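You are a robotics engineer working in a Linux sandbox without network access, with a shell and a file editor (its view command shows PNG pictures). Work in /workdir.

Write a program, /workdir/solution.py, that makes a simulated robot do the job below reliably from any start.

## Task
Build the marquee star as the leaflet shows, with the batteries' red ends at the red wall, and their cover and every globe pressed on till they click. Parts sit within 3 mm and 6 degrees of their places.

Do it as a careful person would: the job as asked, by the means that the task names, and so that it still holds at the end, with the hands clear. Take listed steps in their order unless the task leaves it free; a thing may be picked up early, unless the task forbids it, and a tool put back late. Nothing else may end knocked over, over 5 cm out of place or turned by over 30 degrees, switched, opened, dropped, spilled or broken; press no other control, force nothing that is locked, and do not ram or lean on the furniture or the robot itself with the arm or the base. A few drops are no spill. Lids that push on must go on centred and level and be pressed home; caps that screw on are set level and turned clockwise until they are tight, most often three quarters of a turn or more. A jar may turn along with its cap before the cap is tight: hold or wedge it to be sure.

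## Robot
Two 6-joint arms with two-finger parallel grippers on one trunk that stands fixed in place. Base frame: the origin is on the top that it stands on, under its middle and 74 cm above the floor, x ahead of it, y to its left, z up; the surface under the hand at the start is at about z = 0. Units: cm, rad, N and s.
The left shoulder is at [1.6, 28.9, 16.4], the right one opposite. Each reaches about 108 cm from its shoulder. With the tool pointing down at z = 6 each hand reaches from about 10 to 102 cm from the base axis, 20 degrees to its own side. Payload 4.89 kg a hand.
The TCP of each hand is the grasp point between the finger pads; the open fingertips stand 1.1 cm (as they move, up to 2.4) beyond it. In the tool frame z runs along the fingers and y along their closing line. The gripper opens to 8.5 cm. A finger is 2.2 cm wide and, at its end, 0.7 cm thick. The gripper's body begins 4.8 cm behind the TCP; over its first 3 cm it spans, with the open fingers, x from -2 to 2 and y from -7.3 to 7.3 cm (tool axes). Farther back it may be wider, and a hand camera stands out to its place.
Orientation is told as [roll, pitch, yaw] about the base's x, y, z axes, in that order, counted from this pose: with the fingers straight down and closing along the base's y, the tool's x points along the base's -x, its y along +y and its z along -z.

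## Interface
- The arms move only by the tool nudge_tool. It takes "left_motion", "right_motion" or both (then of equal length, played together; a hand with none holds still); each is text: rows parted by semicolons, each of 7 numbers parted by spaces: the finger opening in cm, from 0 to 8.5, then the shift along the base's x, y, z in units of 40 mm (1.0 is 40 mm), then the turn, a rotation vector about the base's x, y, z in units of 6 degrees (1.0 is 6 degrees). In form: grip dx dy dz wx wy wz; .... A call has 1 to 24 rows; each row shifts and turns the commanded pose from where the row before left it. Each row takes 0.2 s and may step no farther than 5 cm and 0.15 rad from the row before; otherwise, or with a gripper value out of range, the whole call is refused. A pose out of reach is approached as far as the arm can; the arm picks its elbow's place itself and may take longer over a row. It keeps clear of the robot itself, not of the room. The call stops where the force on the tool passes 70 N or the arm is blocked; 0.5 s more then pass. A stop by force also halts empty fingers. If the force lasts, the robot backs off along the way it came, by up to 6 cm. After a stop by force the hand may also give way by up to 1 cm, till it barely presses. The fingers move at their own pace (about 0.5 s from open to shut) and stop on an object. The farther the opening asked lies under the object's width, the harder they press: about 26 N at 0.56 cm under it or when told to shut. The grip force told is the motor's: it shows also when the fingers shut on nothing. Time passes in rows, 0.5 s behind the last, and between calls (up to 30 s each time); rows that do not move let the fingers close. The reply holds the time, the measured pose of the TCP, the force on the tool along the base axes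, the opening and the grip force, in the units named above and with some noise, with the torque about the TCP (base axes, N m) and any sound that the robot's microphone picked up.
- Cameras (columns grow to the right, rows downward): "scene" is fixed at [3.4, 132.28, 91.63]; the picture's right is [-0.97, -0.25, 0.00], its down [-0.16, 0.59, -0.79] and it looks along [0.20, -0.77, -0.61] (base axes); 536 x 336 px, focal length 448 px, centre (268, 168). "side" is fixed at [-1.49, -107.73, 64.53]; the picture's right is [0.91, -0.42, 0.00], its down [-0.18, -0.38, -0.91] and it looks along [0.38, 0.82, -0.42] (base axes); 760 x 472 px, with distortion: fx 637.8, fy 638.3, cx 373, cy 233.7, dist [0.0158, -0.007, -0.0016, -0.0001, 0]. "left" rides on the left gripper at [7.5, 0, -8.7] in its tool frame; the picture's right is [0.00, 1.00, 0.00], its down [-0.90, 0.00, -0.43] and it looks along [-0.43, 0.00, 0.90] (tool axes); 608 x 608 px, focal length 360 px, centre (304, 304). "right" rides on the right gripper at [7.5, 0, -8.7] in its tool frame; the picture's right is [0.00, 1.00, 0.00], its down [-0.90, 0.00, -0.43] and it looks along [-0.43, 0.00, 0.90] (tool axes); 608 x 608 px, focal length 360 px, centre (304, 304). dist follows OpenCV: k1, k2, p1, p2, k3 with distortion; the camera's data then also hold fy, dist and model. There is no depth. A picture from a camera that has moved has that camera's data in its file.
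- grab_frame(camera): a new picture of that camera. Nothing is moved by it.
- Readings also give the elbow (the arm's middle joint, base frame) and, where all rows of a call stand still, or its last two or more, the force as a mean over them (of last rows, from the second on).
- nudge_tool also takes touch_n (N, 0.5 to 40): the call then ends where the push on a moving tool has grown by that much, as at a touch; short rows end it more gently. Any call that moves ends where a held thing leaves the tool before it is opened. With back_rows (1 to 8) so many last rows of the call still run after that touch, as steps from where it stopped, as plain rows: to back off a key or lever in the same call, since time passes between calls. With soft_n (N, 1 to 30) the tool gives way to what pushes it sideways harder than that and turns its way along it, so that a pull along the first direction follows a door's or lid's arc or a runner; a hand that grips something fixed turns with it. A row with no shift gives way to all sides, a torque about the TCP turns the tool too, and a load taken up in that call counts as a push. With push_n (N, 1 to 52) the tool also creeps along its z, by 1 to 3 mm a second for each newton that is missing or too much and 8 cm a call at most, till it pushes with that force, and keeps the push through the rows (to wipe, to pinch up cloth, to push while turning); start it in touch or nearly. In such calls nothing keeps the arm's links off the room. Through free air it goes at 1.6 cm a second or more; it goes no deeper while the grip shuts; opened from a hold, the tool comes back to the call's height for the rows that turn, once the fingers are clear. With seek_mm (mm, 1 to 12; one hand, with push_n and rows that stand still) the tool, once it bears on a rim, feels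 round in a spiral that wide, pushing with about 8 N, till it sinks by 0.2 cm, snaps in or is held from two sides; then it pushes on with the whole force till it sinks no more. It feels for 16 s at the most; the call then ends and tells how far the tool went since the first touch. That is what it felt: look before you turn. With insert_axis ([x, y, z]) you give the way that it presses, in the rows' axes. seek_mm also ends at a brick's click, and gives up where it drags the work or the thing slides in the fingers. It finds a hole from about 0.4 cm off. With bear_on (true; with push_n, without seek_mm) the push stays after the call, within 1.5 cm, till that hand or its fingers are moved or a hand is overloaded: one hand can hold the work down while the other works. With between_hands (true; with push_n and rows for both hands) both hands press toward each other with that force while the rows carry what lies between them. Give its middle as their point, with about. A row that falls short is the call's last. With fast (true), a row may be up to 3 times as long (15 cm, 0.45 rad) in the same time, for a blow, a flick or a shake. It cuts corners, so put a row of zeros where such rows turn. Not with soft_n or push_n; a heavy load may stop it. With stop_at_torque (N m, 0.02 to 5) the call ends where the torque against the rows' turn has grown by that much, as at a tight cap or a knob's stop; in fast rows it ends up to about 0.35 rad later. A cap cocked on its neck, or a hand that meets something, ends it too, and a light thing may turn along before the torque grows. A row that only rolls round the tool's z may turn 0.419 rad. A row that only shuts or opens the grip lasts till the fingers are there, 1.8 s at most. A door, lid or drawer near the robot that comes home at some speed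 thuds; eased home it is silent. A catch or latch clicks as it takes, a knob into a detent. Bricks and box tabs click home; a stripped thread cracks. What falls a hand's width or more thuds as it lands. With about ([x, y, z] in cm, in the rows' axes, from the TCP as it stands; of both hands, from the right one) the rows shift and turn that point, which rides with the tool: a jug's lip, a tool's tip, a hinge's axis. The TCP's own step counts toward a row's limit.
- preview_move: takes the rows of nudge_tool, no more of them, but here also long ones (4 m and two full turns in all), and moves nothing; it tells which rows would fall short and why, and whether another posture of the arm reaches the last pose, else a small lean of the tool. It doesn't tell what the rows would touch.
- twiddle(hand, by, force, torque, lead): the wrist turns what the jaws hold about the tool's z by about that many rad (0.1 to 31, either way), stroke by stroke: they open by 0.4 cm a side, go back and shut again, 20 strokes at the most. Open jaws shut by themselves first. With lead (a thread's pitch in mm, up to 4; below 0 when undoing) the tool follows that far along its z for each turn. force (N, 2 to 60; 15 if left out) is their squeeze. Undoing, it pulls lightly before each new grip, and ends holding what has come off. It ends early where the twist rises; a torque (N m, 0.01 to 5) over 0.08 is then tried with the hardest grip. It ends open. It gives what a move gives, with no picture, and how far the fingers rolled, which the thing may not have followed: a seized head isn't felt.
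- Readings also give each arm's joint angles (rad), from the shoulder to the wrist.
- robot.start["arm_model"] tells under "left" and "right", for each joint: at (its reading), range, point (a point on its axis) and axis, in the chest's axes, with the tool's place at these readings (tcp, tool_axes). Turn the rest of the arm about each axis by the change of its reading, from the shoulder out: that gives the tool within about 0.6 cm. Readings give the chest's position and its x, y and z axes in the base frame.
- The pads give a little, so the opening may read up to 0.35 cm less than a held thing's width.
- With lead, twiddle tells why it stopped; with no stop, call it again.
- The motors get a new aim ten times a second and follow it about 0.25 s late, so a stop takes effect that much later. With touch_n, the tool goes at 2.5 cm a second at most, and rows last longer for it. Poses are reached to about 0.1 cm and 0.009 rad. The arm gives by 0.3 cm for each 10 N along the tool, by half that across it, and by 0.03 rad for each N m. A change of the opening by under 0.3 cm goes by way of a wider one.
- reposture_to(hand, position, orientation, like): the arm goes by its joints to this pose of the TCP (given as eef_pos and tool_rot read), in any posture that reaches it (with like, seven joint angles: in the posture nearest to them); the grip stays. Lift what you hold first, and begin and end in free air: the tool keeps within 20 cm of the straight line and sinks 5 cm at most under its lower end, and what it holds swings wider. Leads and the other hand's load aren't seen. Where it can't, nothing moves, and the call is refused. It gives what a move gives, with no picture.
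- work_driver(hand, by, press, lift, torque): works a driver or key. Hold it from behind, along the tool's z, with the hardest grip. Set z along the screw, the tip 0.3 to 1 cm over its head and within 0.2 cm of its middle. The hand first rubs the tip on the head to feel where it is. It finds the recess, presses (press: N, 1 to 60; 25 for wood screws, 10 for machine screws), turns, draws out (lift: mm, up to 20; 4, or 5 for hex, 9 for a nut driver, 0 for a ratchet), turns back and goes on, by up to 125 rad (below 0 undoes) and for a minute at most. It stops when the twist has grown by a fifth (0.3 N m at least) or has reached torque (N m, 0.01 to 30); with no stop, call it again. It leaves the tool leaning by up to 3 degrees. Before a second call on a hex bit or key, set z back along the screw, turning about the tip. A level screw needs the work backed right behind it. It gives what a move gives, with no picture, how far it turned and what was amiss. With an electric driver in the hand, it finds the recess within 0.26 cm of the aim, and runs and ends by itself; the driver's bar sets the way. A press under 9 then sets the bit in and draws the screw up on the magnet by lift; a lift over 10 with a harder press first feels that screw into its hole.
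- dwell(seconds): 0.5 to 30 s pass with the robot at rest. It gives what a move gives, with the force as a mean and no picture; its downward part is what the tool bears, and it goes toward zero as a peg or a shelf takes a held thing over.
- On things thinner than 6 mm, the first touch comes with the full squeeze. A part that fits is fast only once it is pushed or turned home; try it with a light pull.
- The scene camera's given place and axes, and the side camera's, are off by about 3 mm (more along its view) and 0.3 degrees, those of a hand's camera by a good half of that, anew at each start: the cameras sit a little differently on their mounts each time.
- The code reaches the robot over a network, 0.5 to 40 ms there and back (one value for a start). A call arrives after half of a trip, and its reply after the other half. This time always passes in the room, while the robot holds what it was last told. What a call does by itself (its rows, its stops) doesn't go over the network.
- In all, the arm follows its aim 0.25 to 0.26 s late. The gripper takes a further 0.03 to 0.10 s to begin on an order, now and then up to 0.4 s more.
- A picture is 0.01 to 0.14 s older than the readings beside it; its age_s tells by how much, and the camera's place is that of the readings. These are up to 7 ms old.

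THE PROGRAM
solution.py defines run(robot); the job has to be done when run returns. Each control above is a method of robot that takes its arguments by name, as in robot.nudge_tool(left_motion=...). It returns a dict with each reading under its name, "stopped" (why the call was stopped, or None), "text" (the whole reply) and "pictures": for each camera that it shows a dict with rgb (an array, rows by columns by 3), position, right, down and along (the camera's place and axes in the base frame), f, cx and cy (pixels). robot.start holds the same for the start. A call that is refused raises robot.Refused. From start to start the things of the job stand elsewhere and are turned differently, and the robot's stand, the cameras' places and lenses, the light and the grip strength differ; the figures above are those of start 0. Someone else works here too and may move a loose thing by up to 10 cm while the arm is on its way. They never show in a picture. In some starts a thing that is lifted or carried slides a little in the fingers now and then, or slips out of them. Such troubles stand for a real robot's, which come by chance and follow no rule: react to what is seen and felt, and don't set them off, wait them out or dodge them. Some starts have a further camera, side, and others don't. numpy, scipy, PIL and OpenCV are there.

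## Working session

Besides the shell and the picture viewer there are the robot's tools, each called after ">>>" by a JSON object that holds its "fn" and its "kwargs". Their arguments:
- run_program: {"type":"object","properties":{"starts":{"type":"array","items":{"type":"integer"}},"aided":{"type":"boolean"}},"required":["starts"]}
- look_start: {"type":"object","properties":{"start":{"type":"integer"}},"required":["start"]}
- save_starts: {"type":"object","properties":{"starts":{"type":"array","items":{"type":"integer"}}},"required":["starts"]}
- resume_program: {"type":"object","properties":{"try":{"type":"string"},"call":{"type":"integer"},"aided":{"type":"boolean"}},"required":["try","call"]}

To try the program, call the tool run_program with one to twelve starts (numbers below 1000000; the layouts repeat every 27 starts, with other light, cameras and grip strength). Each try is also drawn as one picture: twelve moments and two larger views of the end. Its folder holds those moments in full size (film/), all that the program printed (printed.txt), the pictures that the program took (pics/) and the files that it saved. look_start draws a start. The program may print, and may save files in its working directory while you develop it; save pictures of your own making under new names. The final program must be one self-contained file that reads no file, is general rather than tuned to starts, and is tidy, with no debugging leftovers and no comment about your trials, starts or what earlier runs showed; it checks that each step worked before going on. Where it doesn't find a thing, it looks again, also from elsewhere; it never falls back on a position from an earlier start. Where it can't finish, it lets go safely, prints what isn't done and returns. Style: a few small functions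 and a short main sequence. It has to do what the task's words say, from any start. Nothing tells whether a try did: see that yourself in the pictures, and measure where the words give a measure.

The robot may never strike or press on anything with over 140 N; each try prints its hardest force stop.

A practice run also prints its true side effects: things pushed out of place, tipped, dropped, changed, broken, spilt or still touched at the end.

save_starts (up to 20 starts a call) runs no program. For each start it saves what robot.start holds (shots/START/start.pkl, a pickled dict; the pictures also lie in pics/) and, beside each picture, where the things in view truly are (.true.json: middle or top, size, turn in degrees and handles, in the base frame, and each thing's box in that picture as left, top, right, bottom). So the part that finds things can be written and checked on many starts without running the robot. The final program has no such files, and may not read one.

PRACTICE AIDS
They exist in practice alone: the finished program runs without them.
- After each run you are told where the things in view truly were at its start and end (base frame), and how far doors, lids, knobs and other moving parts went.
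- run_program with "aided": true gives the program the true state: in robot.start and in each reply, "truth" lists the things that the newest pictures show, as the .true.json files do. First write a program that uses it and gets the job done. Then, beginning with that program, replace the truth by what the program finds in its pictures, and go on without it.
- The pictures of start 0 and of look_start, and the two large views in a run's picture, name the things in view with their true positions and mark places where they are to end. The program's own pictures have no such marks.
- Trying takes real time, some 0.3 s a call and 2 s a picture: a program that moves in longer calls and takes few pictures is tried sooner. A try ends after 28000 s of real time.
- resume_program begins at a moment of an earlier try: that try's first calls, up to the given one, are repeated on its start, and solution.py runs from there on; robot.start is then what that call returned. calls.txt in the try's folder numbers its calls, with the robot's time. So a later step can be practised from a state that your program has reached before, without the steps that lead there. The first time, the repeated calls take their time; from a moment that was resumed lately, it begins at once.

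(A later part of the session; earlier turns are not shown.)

>>> {"fn": "run_program", "kwargs": {"starts": [1,10], "aided": true}}

```text
start 1: the program ran to its end; ended at 1266 s after 734 calls; force stops 0; side effects: none; picture: runs/016_start1/film.png
truly, at the start (base frame, cm): marquee star middle [38.1, 13.2, 2.4], turned -90.0 degrees; star face middle [30.3, 51.6, 0.9], turned 117.0 degrees; green battery middle [17.5, 10.8, 0.7], turned -73.0 degrees; green battery middle [19.2, 1.5, 0.7], turned -168.0 degrees; battery cover middle [10.8, -8.5, 0.5], turned -98.0 degrees; pink globe middle [31.4, -10.7, 2.2], turned -85.0 degrees; white globe middle [31.8, -15.5, 2.2], turned -85.0 degrees; pink globe middle [32.6, -25.0, 2.2], turned -85.0 degrees; white globe middle [32.2, -20.3, 2.2], turned -85.0 degrees; pink globe middle [46.5, -6.1, 1.6], turned 33.0 degrees; white globe middle [33.6, -32.8, 1.6], turned 137.0 degrees; pink globe middle [46.8, -11.2, 1.6], turned 52.0 degrees; white globe middle [55.9, -17.9, 1.6], turned 31.0 degrees; pink globe middle [51.4, -32.7, 1.6], turned 97.0 degrees; white globe middle [48.1, -18.0, 1.6], turned -158.0 degrees; star leaflet middle [64.7, 10.6, 13.3], turned -89.0 degrees
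truly, at the end (base frame, cm): marquee star middle [37.4, 12.8, 2.4], turned -92.0 degrees; star face middle [34.9, 13.7, 4.5], turned 52.0 degrees; pink globe middle [46.2, 12.5, 5.6], turned -72.0 degrees; white globe middle [34.5, 17.9, 5.6], turned -87.0 degrees; pink globe middle [27.8, 19.3, 5.6], turned -44.0 degrees; white globe middle [30.7, 13.1, 5.6], turned -88.0 degrees; pink globe middle [39.5, 22.5, 5.6], turned 32.0 degrees; white globe middle [40.0, 9.7, 5.6], turned -93.0 degrees; pink globe middle [27.3, 7.2, 5.6], turned 46.0 degrees; white globe middle [34.1, 8.0, 5.6], turned 75.0 degrees; pink globe middle [38.7, 3.0, 5.6], turned 173.0 degrees; white globe middle [40.2, 15.8, 5.6], turned -148.0 degrees; globe holder middle [35.0, -20.0, 0.6], turned -85.0 degrees
Fitting a battery: the fingers missed the battery.
Fitting a white globe: the white globe does not go home.
Fitting a white globe: the white globe does not go home.
Fitting a pink globe: no pink globe is clear to see.
The star is built.

start 10: the program ran to its end; ended at 2114 s after 1357 calls; force stops 0; side effects: none; picture: runs/016_start10/film.png
truly, at the start (base frame, cm): marquee star middle [31.3, -5.1, 2.4], turned -94.0 degrees; star face middle [35.2, 29.4, 0.9], turned 15.0 degrees; green battery middle [15.3, -49.1, 0.7], turned -122.0 degrees; green battery middle [4.0, -27.0, 0.7], turned -16.0 degrees; battery cover middle [21.9, -39.5, 0.5], turned -180.0 degrees; pink globe middle [29.7, -23.8, 1.2], turned -148.0 degrees; white globe middle [32.8, -31.9, 2.2], turned -90.0 degrees; pink globe middle [32.8, -41.5, 2.2], turned -90.0 degrees; white globe middle [28.2, -41.4, 1.6], turned -126.0 degrees; pink globe middle [45.5, -26.8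, 1.6], turned 157.0 degrees; white globe middle [34.4, -51.5, 1.2], turned -42.0 degrees; pink globe middle [38.3, -31.9, 2.2], turned -90.0 degrees; white globe middle [54.1, -45.1, 1.6], turned -14.0 degrees; pink globe middle [26.4, -47.2, 1.6], turned 164.0 degrees; white globe middle [42.7, -39.3, 1.6], turned 135.0 degrees; star leaflet middle [63.8, -16.7, 13.3], turned -106.0 degrees
truly, at the end (base frame, cm): marquee star middle [30.7, -5.3, 2.4], turned -91.0 degrees; star face middle [30.7, -5.3, 4.5], turned -91.0 degrees; green battery middle [30.6, -5.3, 1.7], turned -91.0 degrees; green battery middle [27.9, -5.3, 1.7], turned -91.0 degrees; battery cover middle [29.2, -5.3, 3.0], turned -91.0 degrees; pink globe middle [32.2, -15.1, 5.6], turned 16.0 degrees; white globe middle [24.1, -5.2, 5.6], turned -1.0 degrees; pink globe middle [21.0, 0.9, 5.6], turned -1.0 degrees; white globe middle [33.4, -8.4, 5.6], turned -80.0 degrees; pink globe middle [39.5, -5.5, 5.6], turned -165.0 degrees; white globe middle [27.5, -10.2, 5.6], turned 14.0 degrees; pink globe middle [32.6, 4.4, 5.6], turned -46.0 degrees; white globe middle [33.5, -2.3, 5.7], turned 44.0 degrees; pink globe middle [20.8, -11.2, 5.6], turned -91.0 degrees; white globe middle [27.7, -0.3, 5.6], turned 178.0 degrees; globe holder middle [35.6, -36.7, 0.6], turned -90.0 degrees
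Fitting a battery: the fingers missed the battery.
Fitting a white globe: the white globe does not go home.
Fitting a white globe: the white globe does not go home.
Fitting a white globe: the white globe does not go home.
Fitting a white globe: the white globe does not go home.
Fitting a pink globe: the fingers missed the pink globe.
Fitting a pink globe: the fingers missed the pink globe.
Fitting a pink globe: the fingers missed the pink globe.
Fitting a pink globe: the fingers missed the pink globe.
The star is built.
```

```bash
cd /workdir && grep -n -B9 "missed the battery" runs/016_start1/trace.txt | cut -c1-200; echo; awk '/STEP 3/,/STEP 5/' runs/016_start1/trace.txt | sed 's/stopped in row \([0-9]*\) (.* hand): the force on the tool changed by as m[a-z]* */T/' | cut -c1-210 | head -90
```

```text
13-  54  100    nudge r {'touch_n': 6} [35.1  13.42  5.09] F [ 0.  -0.1 -0.5] op 1.46  
14-  55  103    nudge r {'touch_n': 2.5} [35.22 13.35  3.97] F [ 0.3  0.5 -0.9] op 1.46 stopped in row 10 (right hand): the force on the tool changed by as mu 
15-  56  105    nudge r {'touch_n': 20} [35.2  13.39  3.41] F [ 0.4 -1.2  0.5] op 1.46 stopped in row 11 (right hand): the force on the tool changed by as mu heard: snap
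16-  56  105   pressed True off [ 0.   -0.    0.17] yaw -0.03
17-  58  108 STEP 1 battery real 142
18-  59  108   choose grip a battery cost 1.47 [19.2   1.52  2.57 12.52  0.  ] clear 2.93 [  19.2     1.52    0.72 -167.48    0.  ] q0.67 ready
19-  62  113   choose grip a battery cost 0.08 [19.28  1.61  2.58 12.27  0.  ] clear 3.02 [  19.28    1.61    0.73 -167.73    0.  ] q1.00 ready
20-  64  119    nudge r {'touch_n': 6} [19.2   1.69  3.75] F [-1.1 -0.1  0. ] op 2.69  
21-  65  121    nudge r {'touch_n': 5} [19.2   1.66  2.58] F [ 0.3  0.4 -0.6] op 2.69  
22:  67  123 TROUBLE the fingers missed the battery

 146  274 STEP 3 face real 385
 157  298   rim 3 [36.4  12.93  4.72  0.15  0.  ] moved [ 0.4  -0.32  0.15] q0.43
 157  298   rim 3 [36.41 12.92  4.72  0.18  0.  ] moved [ 0.02 -0.02  0.03] q0.96 [ 0.02 -0.1   0.29  0.11 -0.15 -0.14]
 158  298   choose grip a face cost 0.81 [31.7  52.16  3.18 63.06  0.  ] clear 9.00 [31.7  52.16  0.68 63.06  0.  ] q1.00 ready
 161  304   choose grip a face cost 0.03 [31.56 52.28  2.87 62.96  0.  ] clear 9.00 [31.56 52.28  0.37 62.96  0.  ] q1.00 ready
 163  316    nudge l {'touch_n': 6} [31.45 52.16  4.13] F [ 0.6  0.  -0.7] op 4.63  
 164  317    nudge l {'touch_n': 5} [31.48 52.29  2.85] F [-0.1 -0.2 -0.3] op 4.63  
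 169  325   held [-0.02  0.01  3.08] change [-0.02  0.01  0.58] turn -0.18 q [1. 1. 1. 1. 1.] pitch -0.1
 169  325   rim 1 [36.41 12.92  4.72  0.24  0.  ] moved [-0.   -0.    0.06] q0.98
 170  325   seat [36.39 12.91  7.08  0.42  0.  ]
 171  328    nudge l {'touch_n': 6} [36.3  12.97  8.25] F [-0.3  0.1 -1. ] op 3.35  
 172  330    nudge l {'touch_n': 2.5} [36.32 12.95  8.01] F [ 0.7 -0.7 -0.7] op 3.35 T
 173  348    nudge l {'push_n': 8, 'seek_mm': 2} [36.24 13.02  6.75] F [-2.7  4.4  7.9] op 3.39  
 173  348   pressed True off [-0.15  0.11 -0.33] yaw -4.20
 175  351 STEP 4 white globe real 547
 177  358   choose grip a white globe cost 0.52 [ 48.14 -17.98   3.55  30.     0.  ] clear 0.58 [ 48.14 -17.98   2.1    0.     0.  ] q1.00 ready
 181  364   choose grip a white globe cost 0.09 [ 48.17 -17.96   3.51  30.     0.  ] clear 0.53 [ 48.17 -17.96   2.06   0.     0.  ] q1.00 ready
 183  370    nudge r {'touch_n': 6} [ 48.19 -17.93   4.73] F [ 0.1 -0.8  1.5] op 3.68  
 184  372    nudge r {'touch_n': 5} [ 48.21 -17.92   3.61] F [-1.   0.3 -0.3] op 3.68  
 189  380   held [0.07 0.03 1.45] change [ 0.07  0.03 -0.  ] turn 0.00 q [1.   1.   1.   0.29 0.42] pitch 0.6
 189  380   rim 1 [36.27 13.21  4.72 -1.15  0.  ] moved [-0.14  0.29 -1.39] q0.42
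 198  395   rim 3 [36.05 13.13  4.72 70.2   0.  ] moved [0.05 0.13 1.2 ] q0.92
 202  403   held [0.09 0.   1.43] change [ 0.02 -0.03 -0.01] turn 0.00 q [0.98 1.   0.98 0.25 0.56] pitch 0.5
 202  403   rim 1 [36.07 13.14  4.72 -1.8   0.  ] moved [0.01 0.01 0.01] q0.86
 203  403   seat [40.42 16.11  7.43 43.2   0.  ]
 204  405    nudge r {'touch_n': 6} [40.5  16.21  8.78] F [-0.5 -0.5  0.3] op 2.41  
 205  408    nudge r {'touch_n': 2.5} [40.48 16.16  7.59] F [0.7 0.4 0.5] op 2.41 T
 206  410    nudge r {'touch_n': 16} [40.46 16.13  7.45] F [ 0.5 -0.8  1.8] op 2.41 Theard: snap
 206  410   pressed True off [0.04 0.02 0.02] yaw -0.52
 208  412 STEP 5 white globe real 641
```

```bash
cd /workdir && cat > dev/tr.sh <<'E'
#!/bin/sh
# usage: tr.sh run from to
awk "/STEP $2 /,/STEP $3 /" /workdir/runs/$1/trace.txt | sed "s/stopped in row \([0-9]*\) (.* hand): the force on the tool changed by as m[a-z]* */T /; s/'touch_n': //; s/  */ /g" | cut -c1-${W:-170}
E
chmod +x dev/tr.sh; dev/tr.sh 016_start1 5 99 | grep -v "{6}\|{5}\|choose" | head -120
```

```text
 208 412 STEP 5 white globe real 641
 220 433 held [0.2 0.06 1.44] change [ 0.2 0.06 -0.01] turn -0.00 q [0.98 0.18 0.98 0.32 0.97] pitch 0.9
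 220 433 rim 1 [36.06 13.16 4.72 -1.82 0. ] moved [-0.01 0.02 -0.02] q0.93
 221 433 seat [34.77 18.28 7.44 58.18 0. ]
 223 438 nudge r {2.5} [34.79 18.3 7.54] F [-0.8 1.2 -0.5] op 2.48 T 
 224 440 nudge r {16} [34.8 18.32 7.42] F [ 0.2 -0.7 -0.3] op 2.48 T 
 224 440 pressed False off [ 0.03 0.04 -0.02] yaw -0.37
 228 443 held [ 0.2 -0.02 1.44] change [-0.01 -0.08 0. ] turn 0.00 q [0.98 0.98 0.97 0.38 0.37] pitch 0.9
 228 443 rim 1 [36.09 13.13 4.72 -1.82 0. ] moved [ 0.03 -0.03 -0. ] q0.91
 229 443 seat [34.73 18.29 7.44 58.18 0. ]
 231 448 nudge r {2.5} [34.77 18.27 7.53] F [-0.2 0.4 0.5] op 2.48 T 
 232 450 nudge r {16} [34.77 18.31 7.41] F [-0.1 -0.1 0.8] op 2.48 T 
 232 450 pressed False off [ 0.04 0.02 -0.03] yaw -0.37
 236 453 held [0.25 0.04 1.41] change [ 0.05 0.07 -0.03] turn 0.00 q [1. 0.98 1. 0.43 0.64] pitch 0.8
 236 453 rim 1 [36.05 13.13 4.72 -1.79 0. ] moved [-0.04 -0. 0.03] q0.93
 237 453 seat [34.77 18.29 7.41 58.21 0. ]
 239 458 nudge r {2.5} [34.8 18.26 7.54] F [-0.9 -0.6 0.7] op 2.48 T 
 240 460 nudge r {16} [34.8 18.3 7.4] F [-0.1 0.8 1.1] op 2.48 T 
 240 460 pressed False off [ 0.03 0.01 -0.01] yaw -0.40
 244 462 held [0.22 0.03 1.44] change [-0.02 -0.01 0.04] turn 0.00 q [1. 0.98 1. 0.25 0.39] pitch 0.8
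 244 462 rim 1 [36.05 13.12 4.72 -1.8 0. ] moved [ 0. -0. -0.01] q0.93
 245 462 seat [34.75 18.27 7.44 58.2 0. ]
 247 467 nudge r {2.5} [34.8 18.26 7.55] F [-0.4 0.8 0.8] op 2.48 T 
 248 469 nudge r {16} [34.75 18.3 7.43] F [-1.3 0. 0.9] op 2.48 T heard: snap
 248 469 pressed True off [ 0. 0.03 -0.01] yaw -0.39
 250 471 STEP 6 white globe real 784
 262 492 held [-0.02 0. 1.44] change [-0.02 0. -0.01] turn 0.00 q [1. 1. 1. 0.4 0.48] pitch 0.4
 262 492 rim 1 [36.09 13.15 4.72 -1.76 0. ] moved [0.04 0.03 0.04] q0.99
 263 492 seat [30.91 13.29 7.44 58.24 0. ]
 265 496 nudge r {2.5} [30.86 13.31 7.98] F [ 1.5 -1.2 -0.4] op 2.46 T 
 267 500 nudge r {2.5} [30.87 13.31 7.52] F [0.4 0.6 1.9] op 2.46 T 
 268 502 nudge r {16} [30.88 13.32 7.4 ] F [0.9 0. 0.4] op 2.46 T 
 268 502 pressed False off [-0.03 0.03 -0.04] yaw -0.54
 272 504 held [-0.01 0.04 1.43] change [ 0.01 0.04 -0.01] turn 0.00 q [1. 0.98 1. 0.28 0.51] pitch 0.4
 272 504 rim 1 [36.07 13.15 4.72 -1.77 0. ] moved [-0.02 0. -0.01] q0.98
 273 504 seat [30.92 13.28 7.43 58.23 0. ]
 275 509 nudge r {2.5} [30.88 13.27 7.52] F [-0.1 -0.5 1.1] op 2.46 T 
 276 511 nudge r {16} [30.89 13.28 7.51] F [-0.3 -0.4 2.8] op 2.46 T 
 276 511 pressed False off [-0.03 -0. 0.08] yaw -0.54
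 280 513 held [-0.01 0.03 1.47] change [ 0. -0.01 0.04] turn 0.00 q [1. 1. 1. 0.4 0.57] pitch 0.3
 280 513 rim 1 [36.05 13.11 4.72 -1.7 0. ] moved [-0.02 -0.04 0.07] q0.98
 281 513 seat [30.89 13.25 7.47 58.3 0. ]
 283 519 nudge r {2.5} [30.86 13.28 7.52] F [-0.1 1.1 0.4] op 2.46 T 
 284 521 nudge r {16} [30.88 13.27 7.42] F [0.7 0.1 0.5] op 2.46 T heard: snap
 284 521 pressed True off [-0.01 0.02 -0.05] yaw -0.60
 286 523 STEP 7 white globe real 887
 298 544 held [-0.11 0.03 1.32] change [-0.11 0.03 -0.13] turn 0.00 q [0.98 0.98 0.49 0.98 0.42] pitch 0.3
 298 544 rim 1 [36.05 13.12 4.72 -1.71 0. ] moved [-0. 0. -0.01] q0.96
 299 544 seat [34.24 8.14 7.32 43.29 0. ]
 301 550 nudge r {2.5} [34.24 8.17 7.41] F [-0.8 -0.6 1.2] op 2.49 T 
 302 552 nudge r {16} [34.26 8.14 7.31] F [-0.2 0. -0.1] op 2.49 T 
 302 552 pressed False off [ 0.02 -0. -0.01] yaw -0.37
 306 554 held [-0.09 0. 1.3 ] change [ 0.03 -0.03 -0.02] turn 0.00 q [1. 1. 1. 0.47 0.41] pitch 0.5
 306 554 rim 1 [36.04 13.11 4.72 -1.72 0. ] moved [-0. -0. -0.] q0.97
 307 554 seat [34.23 8.17 7.3 43.28 0. ]
 309 560 nudge r {2.5} [34.27 8.19 7.46] F [-0.7 -1. -0.3] op 2.49 T 
 310 561 nudge r {16} [34.28 8.19 7.44] F [-0.5 -0.6 2. ] op 2.49 T 
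 310 561 pressed False off [0.05 0.02 0.14] yaw -0.37
 314 564 held [-0.11 0.03 1.28] change [-0.02 0.03 -0.02] turn 0.00 q [0.98 0.98 1. 0.5 0.36] pitch 0.6
 314 564 rim 1 [36.05 13.15 4.72 -1.77 0. ] moved [ 0.01 0.03 -0.05] q0.97
 315 564 seat [34.24 8.17 7.28 43.23 0. ]
 317 568 nudge r {2.5} [34.22 8.2 7.86] F [ 0.2 -1.6 -0.7] op 2.49 T 
 319 572 nudge r {2.5} [34.27 8.2 7.9 ] F [ 0. 0. -0.3] op 2.49 T 
 321 575 nudge r {2.5} [34.23 8.18 7.42] F [ 0.2 -0.6 1.1] op 2.49 T 
 322 577 nudge r {16} [34.22 8.18 7.28] F [0.1 0.4 1.1] op 2.49 T 
 322 577 pressed False off [-0.02 0.01 -0. ] yaw -0.26
 326 579 held [-0.12 0.03 1.3 ] change [-0.01 0. 0.01] turn 0.00 q [1. 1. 1. 0.45 0.41] pitch 0.6
 326 579 rim 1 [36.05 13.14 4.72 -1.79 0. ] moved [ 0. -0.01 -0.02] q0.97
 327 579 seat [34.23 8.16 7.3 43.21 0. ]
 329 585 nudge r {2.5} [34.24 8.2 7.43] F [ 0.8 -1.1 1. ] op 2.49 T 
 330 586 nudge r {16} [34.2 8.16 7.3 ] F [ 0.3 -0.8 0.7] op 2.49 T 
 330 586 pressed False off [-0.03 0. 0. ] yaw -0.29
 334 589 held [-0.1 0.04 1.28] change [ 0.02 0.01 -0.02] turn 0.00 q [0.98 0.98 0.98 0.53 0.42] pitch 0.6
 334 589 rim 1 [36.03 13.14 4.72 -1.82 0. ] moved [-0.01 0. -0.03] q0.97
 335 589 seat [34.23 8.17 7.28 43.18 0. ]
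 337 594 nudge r {2.5} [34.27 8.19 7.41] F [-0.7 -0.4 0.7] op 2.49 T 
 338 596 nudge r {16} [34.25 8.17 7.3 ] F [-0.2 -0.1 0. ] op 2.49 T 
 338 596 pressed False off [ 0.02 -0. 0.02] yaw -0.27
 338 596 TROUBLE the white globe does not go home
 343 607 nudge r {2} [18.06 11.95 3.39] F [ 0.1 -0.9 0.9] op 2.49 T 
 386 674 rim 3 [36.03 13.11 4.72 70.23 0. ] moved [0.03 0.11 1.23] q0.96
 386 674 leaflet [55. 10.5 0. 0. 0. ] star [36.03 13.11 0. -1.77 0. ] real 1210
 386 674 loose pink [ 32.7 -25. 2.3 0. 0. ] 1.00; pink [ 46.8 -11.1 2. 0. 0. ] 1.00; pink [46.5 -6. 2. 0. 0. ] 1.00; pink [ 51.5 -32.7 2.1 0. 0. ] 1.00; pink [ 31.4 -10.6
 398 711 held [-0.04 0.17 1.18] change [-0.04 0.17 -0.27] turn 0.00 q [0.98 0.98 0.57 1. 0.41] pitch 4.0
 398 711 rim 1 [36.05 13.14 4.72 -1.78 0. ] moved [ 0.02 0.03 -0.01] q0.97
 399 711 seat [34.38 8.12 7.18 43.22 0. ]
 401 716 nudge r {2.5} [34.35 8.08 7.34] F [-0.4 1. 0.3] op 2.54 T 
 402 718 nudge r {16} [34.33 8.17 7.15] F [-0.6 0.2 2.2] op 2.49 T 
 402 718 pressed False off [-0.05 0.05 -0.03] yaw -0.13
 406 721 held [-0.04 0.08 1.15] change [-0. -0.09 -0.03] turn 0.00 q [1. 1. 1. 0.45 0.4 ] pitch 1.6
 406 721 rim 1 [36.04 13.1 4.72 -1.72 0. ] moved [-0.01 -0.03 0.06] q0.98
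 407 721 seat [34.32 8.15 7.15 43.28 0. ]
 409 726 nudge r {2.5} [34.35 8.09 7.67] F [-0.1 1. -0.4] op 2.49 T 
 411 730 nudge r {2.5} [34.32 8.1 7.27] F [-0.3 0.5 0.8] op 2.49 T 
 412 731 nudge r {16} [34.3 8.16 7.11] F [-0.8 0.9 1.2] op 2.49 T 
 412 731 pressed False off [-0.02 0.01 -0.04] yaw -0.19
 416 734 held [-0.03 0.07 1.15] change [ 0. -0. -0.] turn 0.00 q [1. 1. 1. 0.43 0.36] pitch 1.2
 416 734 rim 1 [36.03 13.1 4.72 -1.72 0. ] moved [-0.01 -0. -0. ] q0.97
 417 734 seat [34.31 8.15 7.15 43.28 0. ]
 419 740 nudge r {2.5} [34.37 8.11 7.24] F [ 0.3 -0.2 1.3] op 2.49 T 
 420 742 nudge r {16} [34.35 8.12 7.22] F [-0.3 -0.1 2.8] op 2.49 T 
 420 742 pressed False off [ 0.04 -0.03 0.07] yaw -0.19
 424 744 held [-0.04 0.06 1.13] change [-0. -0.01 -0.02] turn 0.00 q [1. 1. 1. 0.51 0.46] pitch 1.3
 424 744 rim 1 [36.03 13.06 4.72 -1.68 0. ] moved [-0. -0.04 0.04] q0.97
 425 744 seat [34.3 8.11 7.13 43.32 0. ]
 427 750 nudge r {2.5} [34.34 8.13 7.24] F [0. 0.1 1.6] op 2.49 T 
 428 752 nudge r {16} [34.31 8.13 7.09] F [-0.4 0.1 0.9] op 2.49 T 
 428 752 pressed False off [ 0.01 0.02 -0.04] yaw -0.23
 432 754 held [-0.03 0.04 1.13] change [ 0. -0.03 0. ] turn 0.00 q [1. 1. 1. 0.57 0.38] pitch 0.9
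 432 754 rim 1 [36.05 13.05 4.72 -1.66 0. ] moved [ 0.02 -0.02 0.02] q0.97
 433 754 seat [34.31 8.12 7.13 43.34 0. ]
 435 760 nudge r {2.5} [34.36 8.08 7.23] F [-0.3 0.7 0.5] op 2.49 T 
 436 762 nudge r {16} [34.32 8.08 7.1 ] F [-0.1 -0.3 0.8] op 2.49 T 
 436 762 pressed False off [ 0.01 -0.04 -0.03] yaw -0.25
 436 762 TROUBLE the white globe does not go home
 441 772 nudge r {2} [18.08 11.85 3.2 ] F [ 0. -0.6 0.1] op 2.49 T 
 483 834 rim 3 [36.03 13.02 4.72 -1.56 0. ] moved [ 0.03 0.02 -1.56] q0.96
 483 834 leaflet [54.75 10.5 0. 0. 0. ] star [36.03 13.02 0. -1.56 0. ] real 1507
 483 834 loose pink [ 32.7 -25. 2.3 0. 0. ] 1.00; pink [46.5 -6. 2.1 0. 0. ] 1.00; pink [ 51.5 -32.7 2. 0. 0. ] 1.00; pink [ 31.4 -10.6 2.7 0. 0. ] 0.99; pink [ 46.8 -11.
 495 868 held [0.15 0.04 1.34] change [ 0.15 0.04 -0.11] turn 0.00 q [1. 1. 1. 0.37 0.49] pitch 0.9
```

```bash
cd /workdir && sed "s/stopped in row \([0-9]*\) (.* hand): the force on the tool changed by as m[a-z]* */T /; s/'touch_n': //; s/  */ /g" runs/016_start10/trace.txt > /tmp/t; grep -B4 "missed" /tmp/t | cut -c1-170; grep -n -B12 "no pink globe is" runs/016_start1/trace.txt | cut -c1-170; dev/tr.sh 016_start10 0 4 | grep -v "{6}\|{5}" | head -80
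```

```text
 43 61 choose grip a battery cost 3.94 [ 2.54 -26.72 2.77 163.47 36. ] clear 2.94 [ 3.96 -27.15 0.73 -16.53 0. ] q1.00 RELAY lean 36
 48 86 choose grip a battery cost 3.35 [ 2.58 -26.7 2.77 163.66 36. ] clear 2.98 [ 4.01 -27.12 0.73 -16.34 0. ] q1.00 RELAY lean 36
 51 94 nudge r {6} [ 1.97 -26.43 3.7 ] F [0. 0.6 0.2] op 2.7 
 52 95 nudge r {5} [ 2.69 -26.63 2.75] F [0.7 0.2 0.7] op 2.7 
 54 97 TROUBLE the fingers missed the battery
--
1092 1639 choose grip a pink globe cost 6.13 [ 29.67 -24.14 2.84 -45.9 0. ] clear 0.48 [ 29.67 -24.14 1.39 -105.9 73. ] q1.00 RELAY lean 0
1095 1644 choose grip a pink globe cost 6.26 [ 29.7 -24.21 2.71 -46.91 0. ] clear 0.47 [ 29.7 -24.21 1.26 -106.91 73. ] q0.85 RELAY lean 0
1098 1652 nudge r {6} [ 29.76 -24.31 3.98] F [-0.9 -0.7 0.1] op 3.65 
1099 1654 nudge r {5} [ 29.74 -24.19 2.82] F [-0.3 0.1 -0.5] op 3.65 
1101 1656 TROUBLE the fingers missed the pink globe
--
1143 1718 choose grip a pink globe cost 6.16 [ 29.3 -24.45 2.48 -30.47 0. ] clear 0.63 [ 29.3 -24.45 1.03 -105.47 73. ] q0.93 RELAY lean 0
1147 1738 choose grip a pink globe cost 5.61 [ 29.34 -24.44 2.75 -31.83 0. ] clear 0.60 [ 29.34 -24.44 1.3 -106.83 73. ] q0.99 RELAY lean 0
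1150 1748 nudge r {6} [ 29.1 -24.18 3.91] F [0.2 0.2 0. ] op 3.77 
1151 1749 nudge r {5} [ 29.27 -24.17 3.48] F [-0.1 -0.7 0.7] op 3.77 T 
1154 1752 TROUBLE the fingers missed the pink globe
--
1197 1817 choose grip a pink globe cost 6.49 [ 29.2 -24.83 2.51 -27.44 0. ] clear 0.57 [ 29.2 -24.83 1.06 -102.44 73. ] q0.82 RELAY lean 0
1201 1836 choose grip a pink globe cost 6.38 [ 29.26 -24.87 2.67 -18.26 0. ] clear 0.43 [ 29.26 -24.87 1.22 -108.26 73. ] q0.86 RELAY lean 0
1204 1845 nudge r {6} [ 29.32 -24.97 3.86] F [ 0.1 0.2 -0.4] op 3.71 
1205 1847 nudge r {5} [ 29.35 -24.97 2.72] F [ 0.1 0. -0.1] op 3.71 
1207 1848 TROUBLE the fingers missed the pink globe
--
1250 1914 choose grip a pink globe cost 6.04 [ 29.09 -25.28 2.74 -14.02 0. ] clear 0.57 [ 29.09 -25.28 1.29 -104.02 73. ] q0.97 RELAY lean 0
1254 1932 choose grip a pink globe cost 6.35 [ 29.13 -25.33 2.65 -10.54 0. ] clear 0.46 [ 29.13 -25.33 1.2 -115.54 73. ] q0.82 RELAY lean 0
1257 1940 nudge r {6} [ 29.26 -25.28 3.93] F [ 0.5 -0.1 0.2] op 3.68 
1258 1942 nudge r {5} [ 29.15 -25.09 2.81] F [-0.4 0.5 0. ] op 3.68 
1260 1944 TROUBLE the fingers missed the pink globe
334- 641 1103    nudge r {'push_n': 8, 'seek_mm': 2} [27.32  7.13  7.39] F [ 0.4  1.2 -1.6] op 2.46 stopped in row 5 (right hand): it sank and bears again, or is held fro
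335- 642 1105    nudge r {'touch_n': 16} [27.32  7.13  7.39] F [-0.6 -0.1 -0.8] op 2.46 stopped in row 7 (right hand): the force on the tool changed by as muc 
336- 642 1105   pressed True off [-0.11  0.06 -0.05] yaw 0.22
337- 644 1108 STEP 13 pink globe real 1958
338- 645 1108   choose grip a pink globe cost 3.91 [ 50.72 -32.47   3.51 -15.   -27.  ] clear 0.60 [ 51.46 -32.67   2.02   0.     0.  ] q1.00 RELAY lean -27
339- 648 1113   choose grip a pink globe cost 4.11 [ 52.71 -33.03   3.44 -15.1   45.  ] clear 0.34 [ 51.41 -32.68   2.1  -15.1   73.  ] q0.99 RELAY lean -28
340- 652 1119   choose grip a pink globe cost 3.17 [ 50.78 -32.51   3.51 -15.   -27.  ] clear 0.57 [ 51.51 -32.7    2.02   0.     0.  ] q1.00 RELAY lean -27
341- 653 1122    nudge r {} [ 58.5  -34.93  11.22] F [ 0.6 -1.1  0.1] op 3.68 stopped in row 2 (right hand): the arm was blocked (hand on something  
342- 656 1127   choose grip a pink globe cost 4.05 [ 52.69 -33.02   3.43 -15.18  45.  ] clear 0.35 [ 51.39 -32.67   2.09 -15.18  73.  ] q0.98 RELAY lean -28
343- 660 1133   choose grip a pink globe cost 3.16 [ 50.76 -32.5    3.52 -15.   -27.  ] clear 0.58 [ 51.5  -32.7    2.02   0.     0.  ] q1.00 RELAY lean -27
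344- 661 1136    nudge r {} [ 58.65 -35.02  11.2 ] F [ 0.1 -0.2  0.4] op 3.68 stopped in row 2 (right hand): the arm was blocked (hand on something  
345- 664 1141   choose grip a pink globe cost 4.14 [ 52.71 -33.02   3.44 -15.11  45.  ] clear 0.34 [ 51.41 -32.68   2.1  -15.11  73.  ] q0.98 RELAY lean -28
346: 667 1147 TROUBLE no pink globe is clear to see
 0 0 STEP 0 battery real 0
 40 61 rim 3 [29.94 -5.04 4.72 68.77 0. ] moved [ 0.19 -0.29 -0.23] q0.45
 40 61 rim 9 [29.91 -5.06 4.72 68.46 0. ] moved [-0.03 -0.03 -0.31] q0.99 [ 0.05 -0.02 0.02 -0.12 -0.07 -0.13]
 40 61 leaflet [ 54.52 -14.11 0. -16. 0. ] star [ 29.91 -5.06 0. 356.46 0. ] real 90
 40 61 loose batte [ 4. -27.1 0.7 -16.5 0. ] 1.00; batte [ 15.2 -49.2 0.7 -121.6 0. ] 1.00; cover [ 22. -39.6 0.4 0.3 0. ] 1.00; face [35.4 28.1 0.8 32.9 0. ] 1.00; pink 
 43 61 choose grip a battery cost 3.94 [ 2.54 -26.72 2.77 163.47 36. ] clear 2.94 [ 3.96 -27.15 0.73 -16.53 0. ] q1.00 RELAY lean 36
 48 86 choose grip a battery cost 3.35 [ 2.58 -26.7 2.77 163.66 36. ] clear 2.98 [ 4.01 -27.12 0.73 -16.34 0. ] q1.00 RELAY lean 36
 54 97 TROUBLE the fingers missed the battery
 97 168 rim 3 [29.9 -5.08 4.72 68.45 0. ] moved [ 0.15 -0.33 -0.55] q0.97
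 97 168 leaflet [ 54.27 -14.36 0. -16. 0. ] star [ 29.9 -5.08 0. 356.45 0. ] real 220
 97 168 loose batte [ 15.2 -49.2 0.7 -121.7 0. ] 1.00; batte [ 11.3 -22.5 0.7 39.9 0. ] 1.00; cover [ 21.9 -39.6 0.3 0.4 0. ] 1.00; face [35.4 28. 0.9 32.9 0. ] 1.00; pin
 98 168 choose grip a battery cost 3.27 [ 11.7 -22.13 2.78 39.86 15. ] clear 1.64 [ 11.28 -22.48 0.73 39.86 0. ] q1.00 RELAY lean 15
 102 196 choose grip a battery cost 2.82 [ 11.84 -22. 2.78 40.26 15. ] clear 1.49 [ 11.42 -22.35 0.73 40.26 0. ] q1.00 RELAY lean 15
 108 208 choose put the battery down cost 0.00 [ 7.28 -13.52 2.78 60. 15. ] clear 2.91
 111 217 nudge r {2} [ 7.44 -13.43 3.31] F [0.2 0.1 1. ] op 1.37 T 
 114 219 choose grip a battery cost 0.06 [ 7. -14. 2.58 60. 0. ] clear 4.37 [ 7. -14. 0.72 60. 0. ] q1.00 ready
 117 221 choose grip a battery cost 0.01 [ 7.2 -13.99 2.58 60.14 0. ] clear 4.22 [ 7.2 -13.99 0.73 60.14 0. ] q1.00 ready
 126 240 held [0.17 0.07 1.71] change [ 0.17 0.07 -0.14] turn 0.15 q [0.67 0.67 0.67 0.67 0.67] pitch 1.5
 126 240 rim 1 [ 29.92 -5.08 4.72 356.46 0. ] moved [0.02 0. 0.01] q0.93
 127 240 seat [ 28.5 -5.16 3.41 -93.69 0. ]
 129 246 nudge r {2.5} [28.5 -5.12 4.28] F [-0.1 0.7 -1.2] op 1.46 T 
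 130 249 nudge r {20} [28.52 -5.23 3.48] F [-1.2 1.5 0.6] op 1.46 T heard: snap
 130 249 pressed True off [ 0.02 -0.07 0.07] yaw 0.30
 132 252 STEP 1 battery real 340
 136 252 choose grip a battery cost 4.61 [ 16.49 -49.99 2.77 -31.66 36. ] clear 1.59 [ 15.22 -49.21 0.73 -121.66 0. ] q1.00 RELAY lean 36
 143 259 choose grip a battery cost 3.80 [ 16.57 -50. 2.77 -31.65 36. ] clear 1.67 [ 15.3 -49.22 0.73 -121.65 0. ] q1.00 RELAY lean 36
 150 272 choose put the battery down cost 0.01 [ 28.74 -61.29 2.77 -60. 36. ] clear 5.20
 154 285 nudge r {2} [ 28.83 -61.22 2.71] F [-0.1 -1. 1.3] op 4.86 T 
 157 288 choose grip a battery cost 0.28 [ 28. -60. 2.58 -150. 0. ] clear 5.84 [ 28. -60. 0.72 210. 0. ] q1.00 ready
 162 295 choose grip a battery cost 0.15 [ 28.05 -60.05 2.58 -150.66 0. ] clear 5.77 [ 28.05 -60.05 0.73 -150.66 0. ] q1.00 ready
 170 312 held [0.06 0.04 1.69] change [ 0.06 0.04 -0.16] turn 0.04 q [0.67 0.67 0.67 0.67 0.67] pitch -0.3
 170 312 rim 1 [ 29.9 -5.22 4.72 356.68 0. ] moved [-0.02 -0.15 0.22] q1.00
 171 312 seat [ 31.2 -5.36 3.39 -93.36 0. ]
 173 319 nudge r {2.5} [31.22 -5.34 4.16] F [1.1 0.5 0.7] op 1.44 T 
 174 322 nudge r {20} [31.16 -5.37 3.45] F [0.9 0.2 1.4] op 1.44 T heard: snap
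 174 322 pressed True off [-0.04 -0.01 0.06] yaw -0.03
 176 325 STEP 2 cover real 462
 177 325 choose grip a cover cost 3.52 [ 22.6 -39.59 2.93 0.45 15. ] clear 2.45 [ 21.98 -39.6 0.23 0.45 0. ] q1.00 RELAY lean 15
 180 330 choose grip a cover cost 2.90 [ 22.55 -39.62 3.05 0.46 15. ] clear 2.55 [ 21.93 -39.63 0.35 0.46 0. ] q0.99 RELAY lean 15
 186 342 choose put the cover down cost 0.01 [ 27.16 -61.6 3. -75. 15. ] clear 7.34
 190 355 nudge r {2} [ 27.28 -61.46 3.14] F [-0.7 0.8 0. ] op 1.18 T 
 193 357 choose grip a cover cost 0.07 [ 27. -61. 2.8 -75. 0. ] clear 6.32 [ 27. -61. 0.3 -75. 0. ] q1.00 ready
 196 359 choose grip a cover cost 0.01 [ 27.13 -60.77 2.8 -75.09 0. ] clear 6.11 [ 27.13 -60.77 0.3 104.91 0. ] q1.00 ready
 205 378 held [-0.04 -0.02 2.56] change [-0.04 -0.02 0.06] turn -0.21 q [0.96 0.96 0.97 0.32 0.47] pitch -0.6
 205 378 rim 1 [ 29.63 -5.26 4.72 356.65 0. ] moved [-0.27 -0.04 -0.02] q0.99
 206 378 seat [29.61 -5.3 5.31 86.87 0. ]
 208 384 nudge r {2.5} [29.61 -5.24 5.29] F [-2.3 0.5 -0.7] op 1.21 T heard: snap
 209 386 nudge r {14} [29.61 -5.24 5.29] F [-0.6 -0.1 -0.4] op 1.21 T 
 209 386 pressed True off [ 0. 0.06 -0.02] yaw 0.05
 211 388 STEP 3 face real 545
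 222 412 rim 3 [29.57 -5.4 4.72 68.53 0. ] moved [ 0.07 0.35 -0.47] q0.33
 222 412 rim 3 [29.61 -5.26 4.72 68.5 0. ] moved [ 0.04 0.14 -0.04] q0.98 [-0.1 -0.01 0.5 -0.03 -0.03 -0.08]
 223 412 choose grip a face cost 0.74 [35.42 28.04 3.36 32.91 0. ] clear 9.00 [35.42 28.04 0.86 32.91 0. ] q1.00 ready
 226 419 choose grip a face cost 0.06 [35.58 27.98 2.89 32.83 0. ] clear 9.00 [35.58 27.98 0.39 32.83 0. ] q1.00 ready
 234 440 held [-0.12 -0.08 2.36] change [-0.12 -0.08 -0.14] turn -0.08 q [0.87 0.92 0.87 0.87 0.87] pitch 0.0
 234 440 rim 1 [ 29.59 -5.26 4.72 356.46 0. ] moved [-0.02 0. -0.04] q0.72
 235 440 seat [ 29.63 -5.12 6.36 -75.46 0. ]
 237 445 nudge l {2.5} [29.73 -5.12 6.95] F [-1. 0.9 -0.8] op 3.35 T 
 238 462 nudge l {'push_n': 8, 'seek_mm': 2} [29.7 -5.06 6.21] F [-0.2 2.6 8.1] op 3.4 
 238 462 pressed True off [ 0.07 0.06 -0.15] yaw 0.52
 240 466 STEP 4 white globe real 704
```

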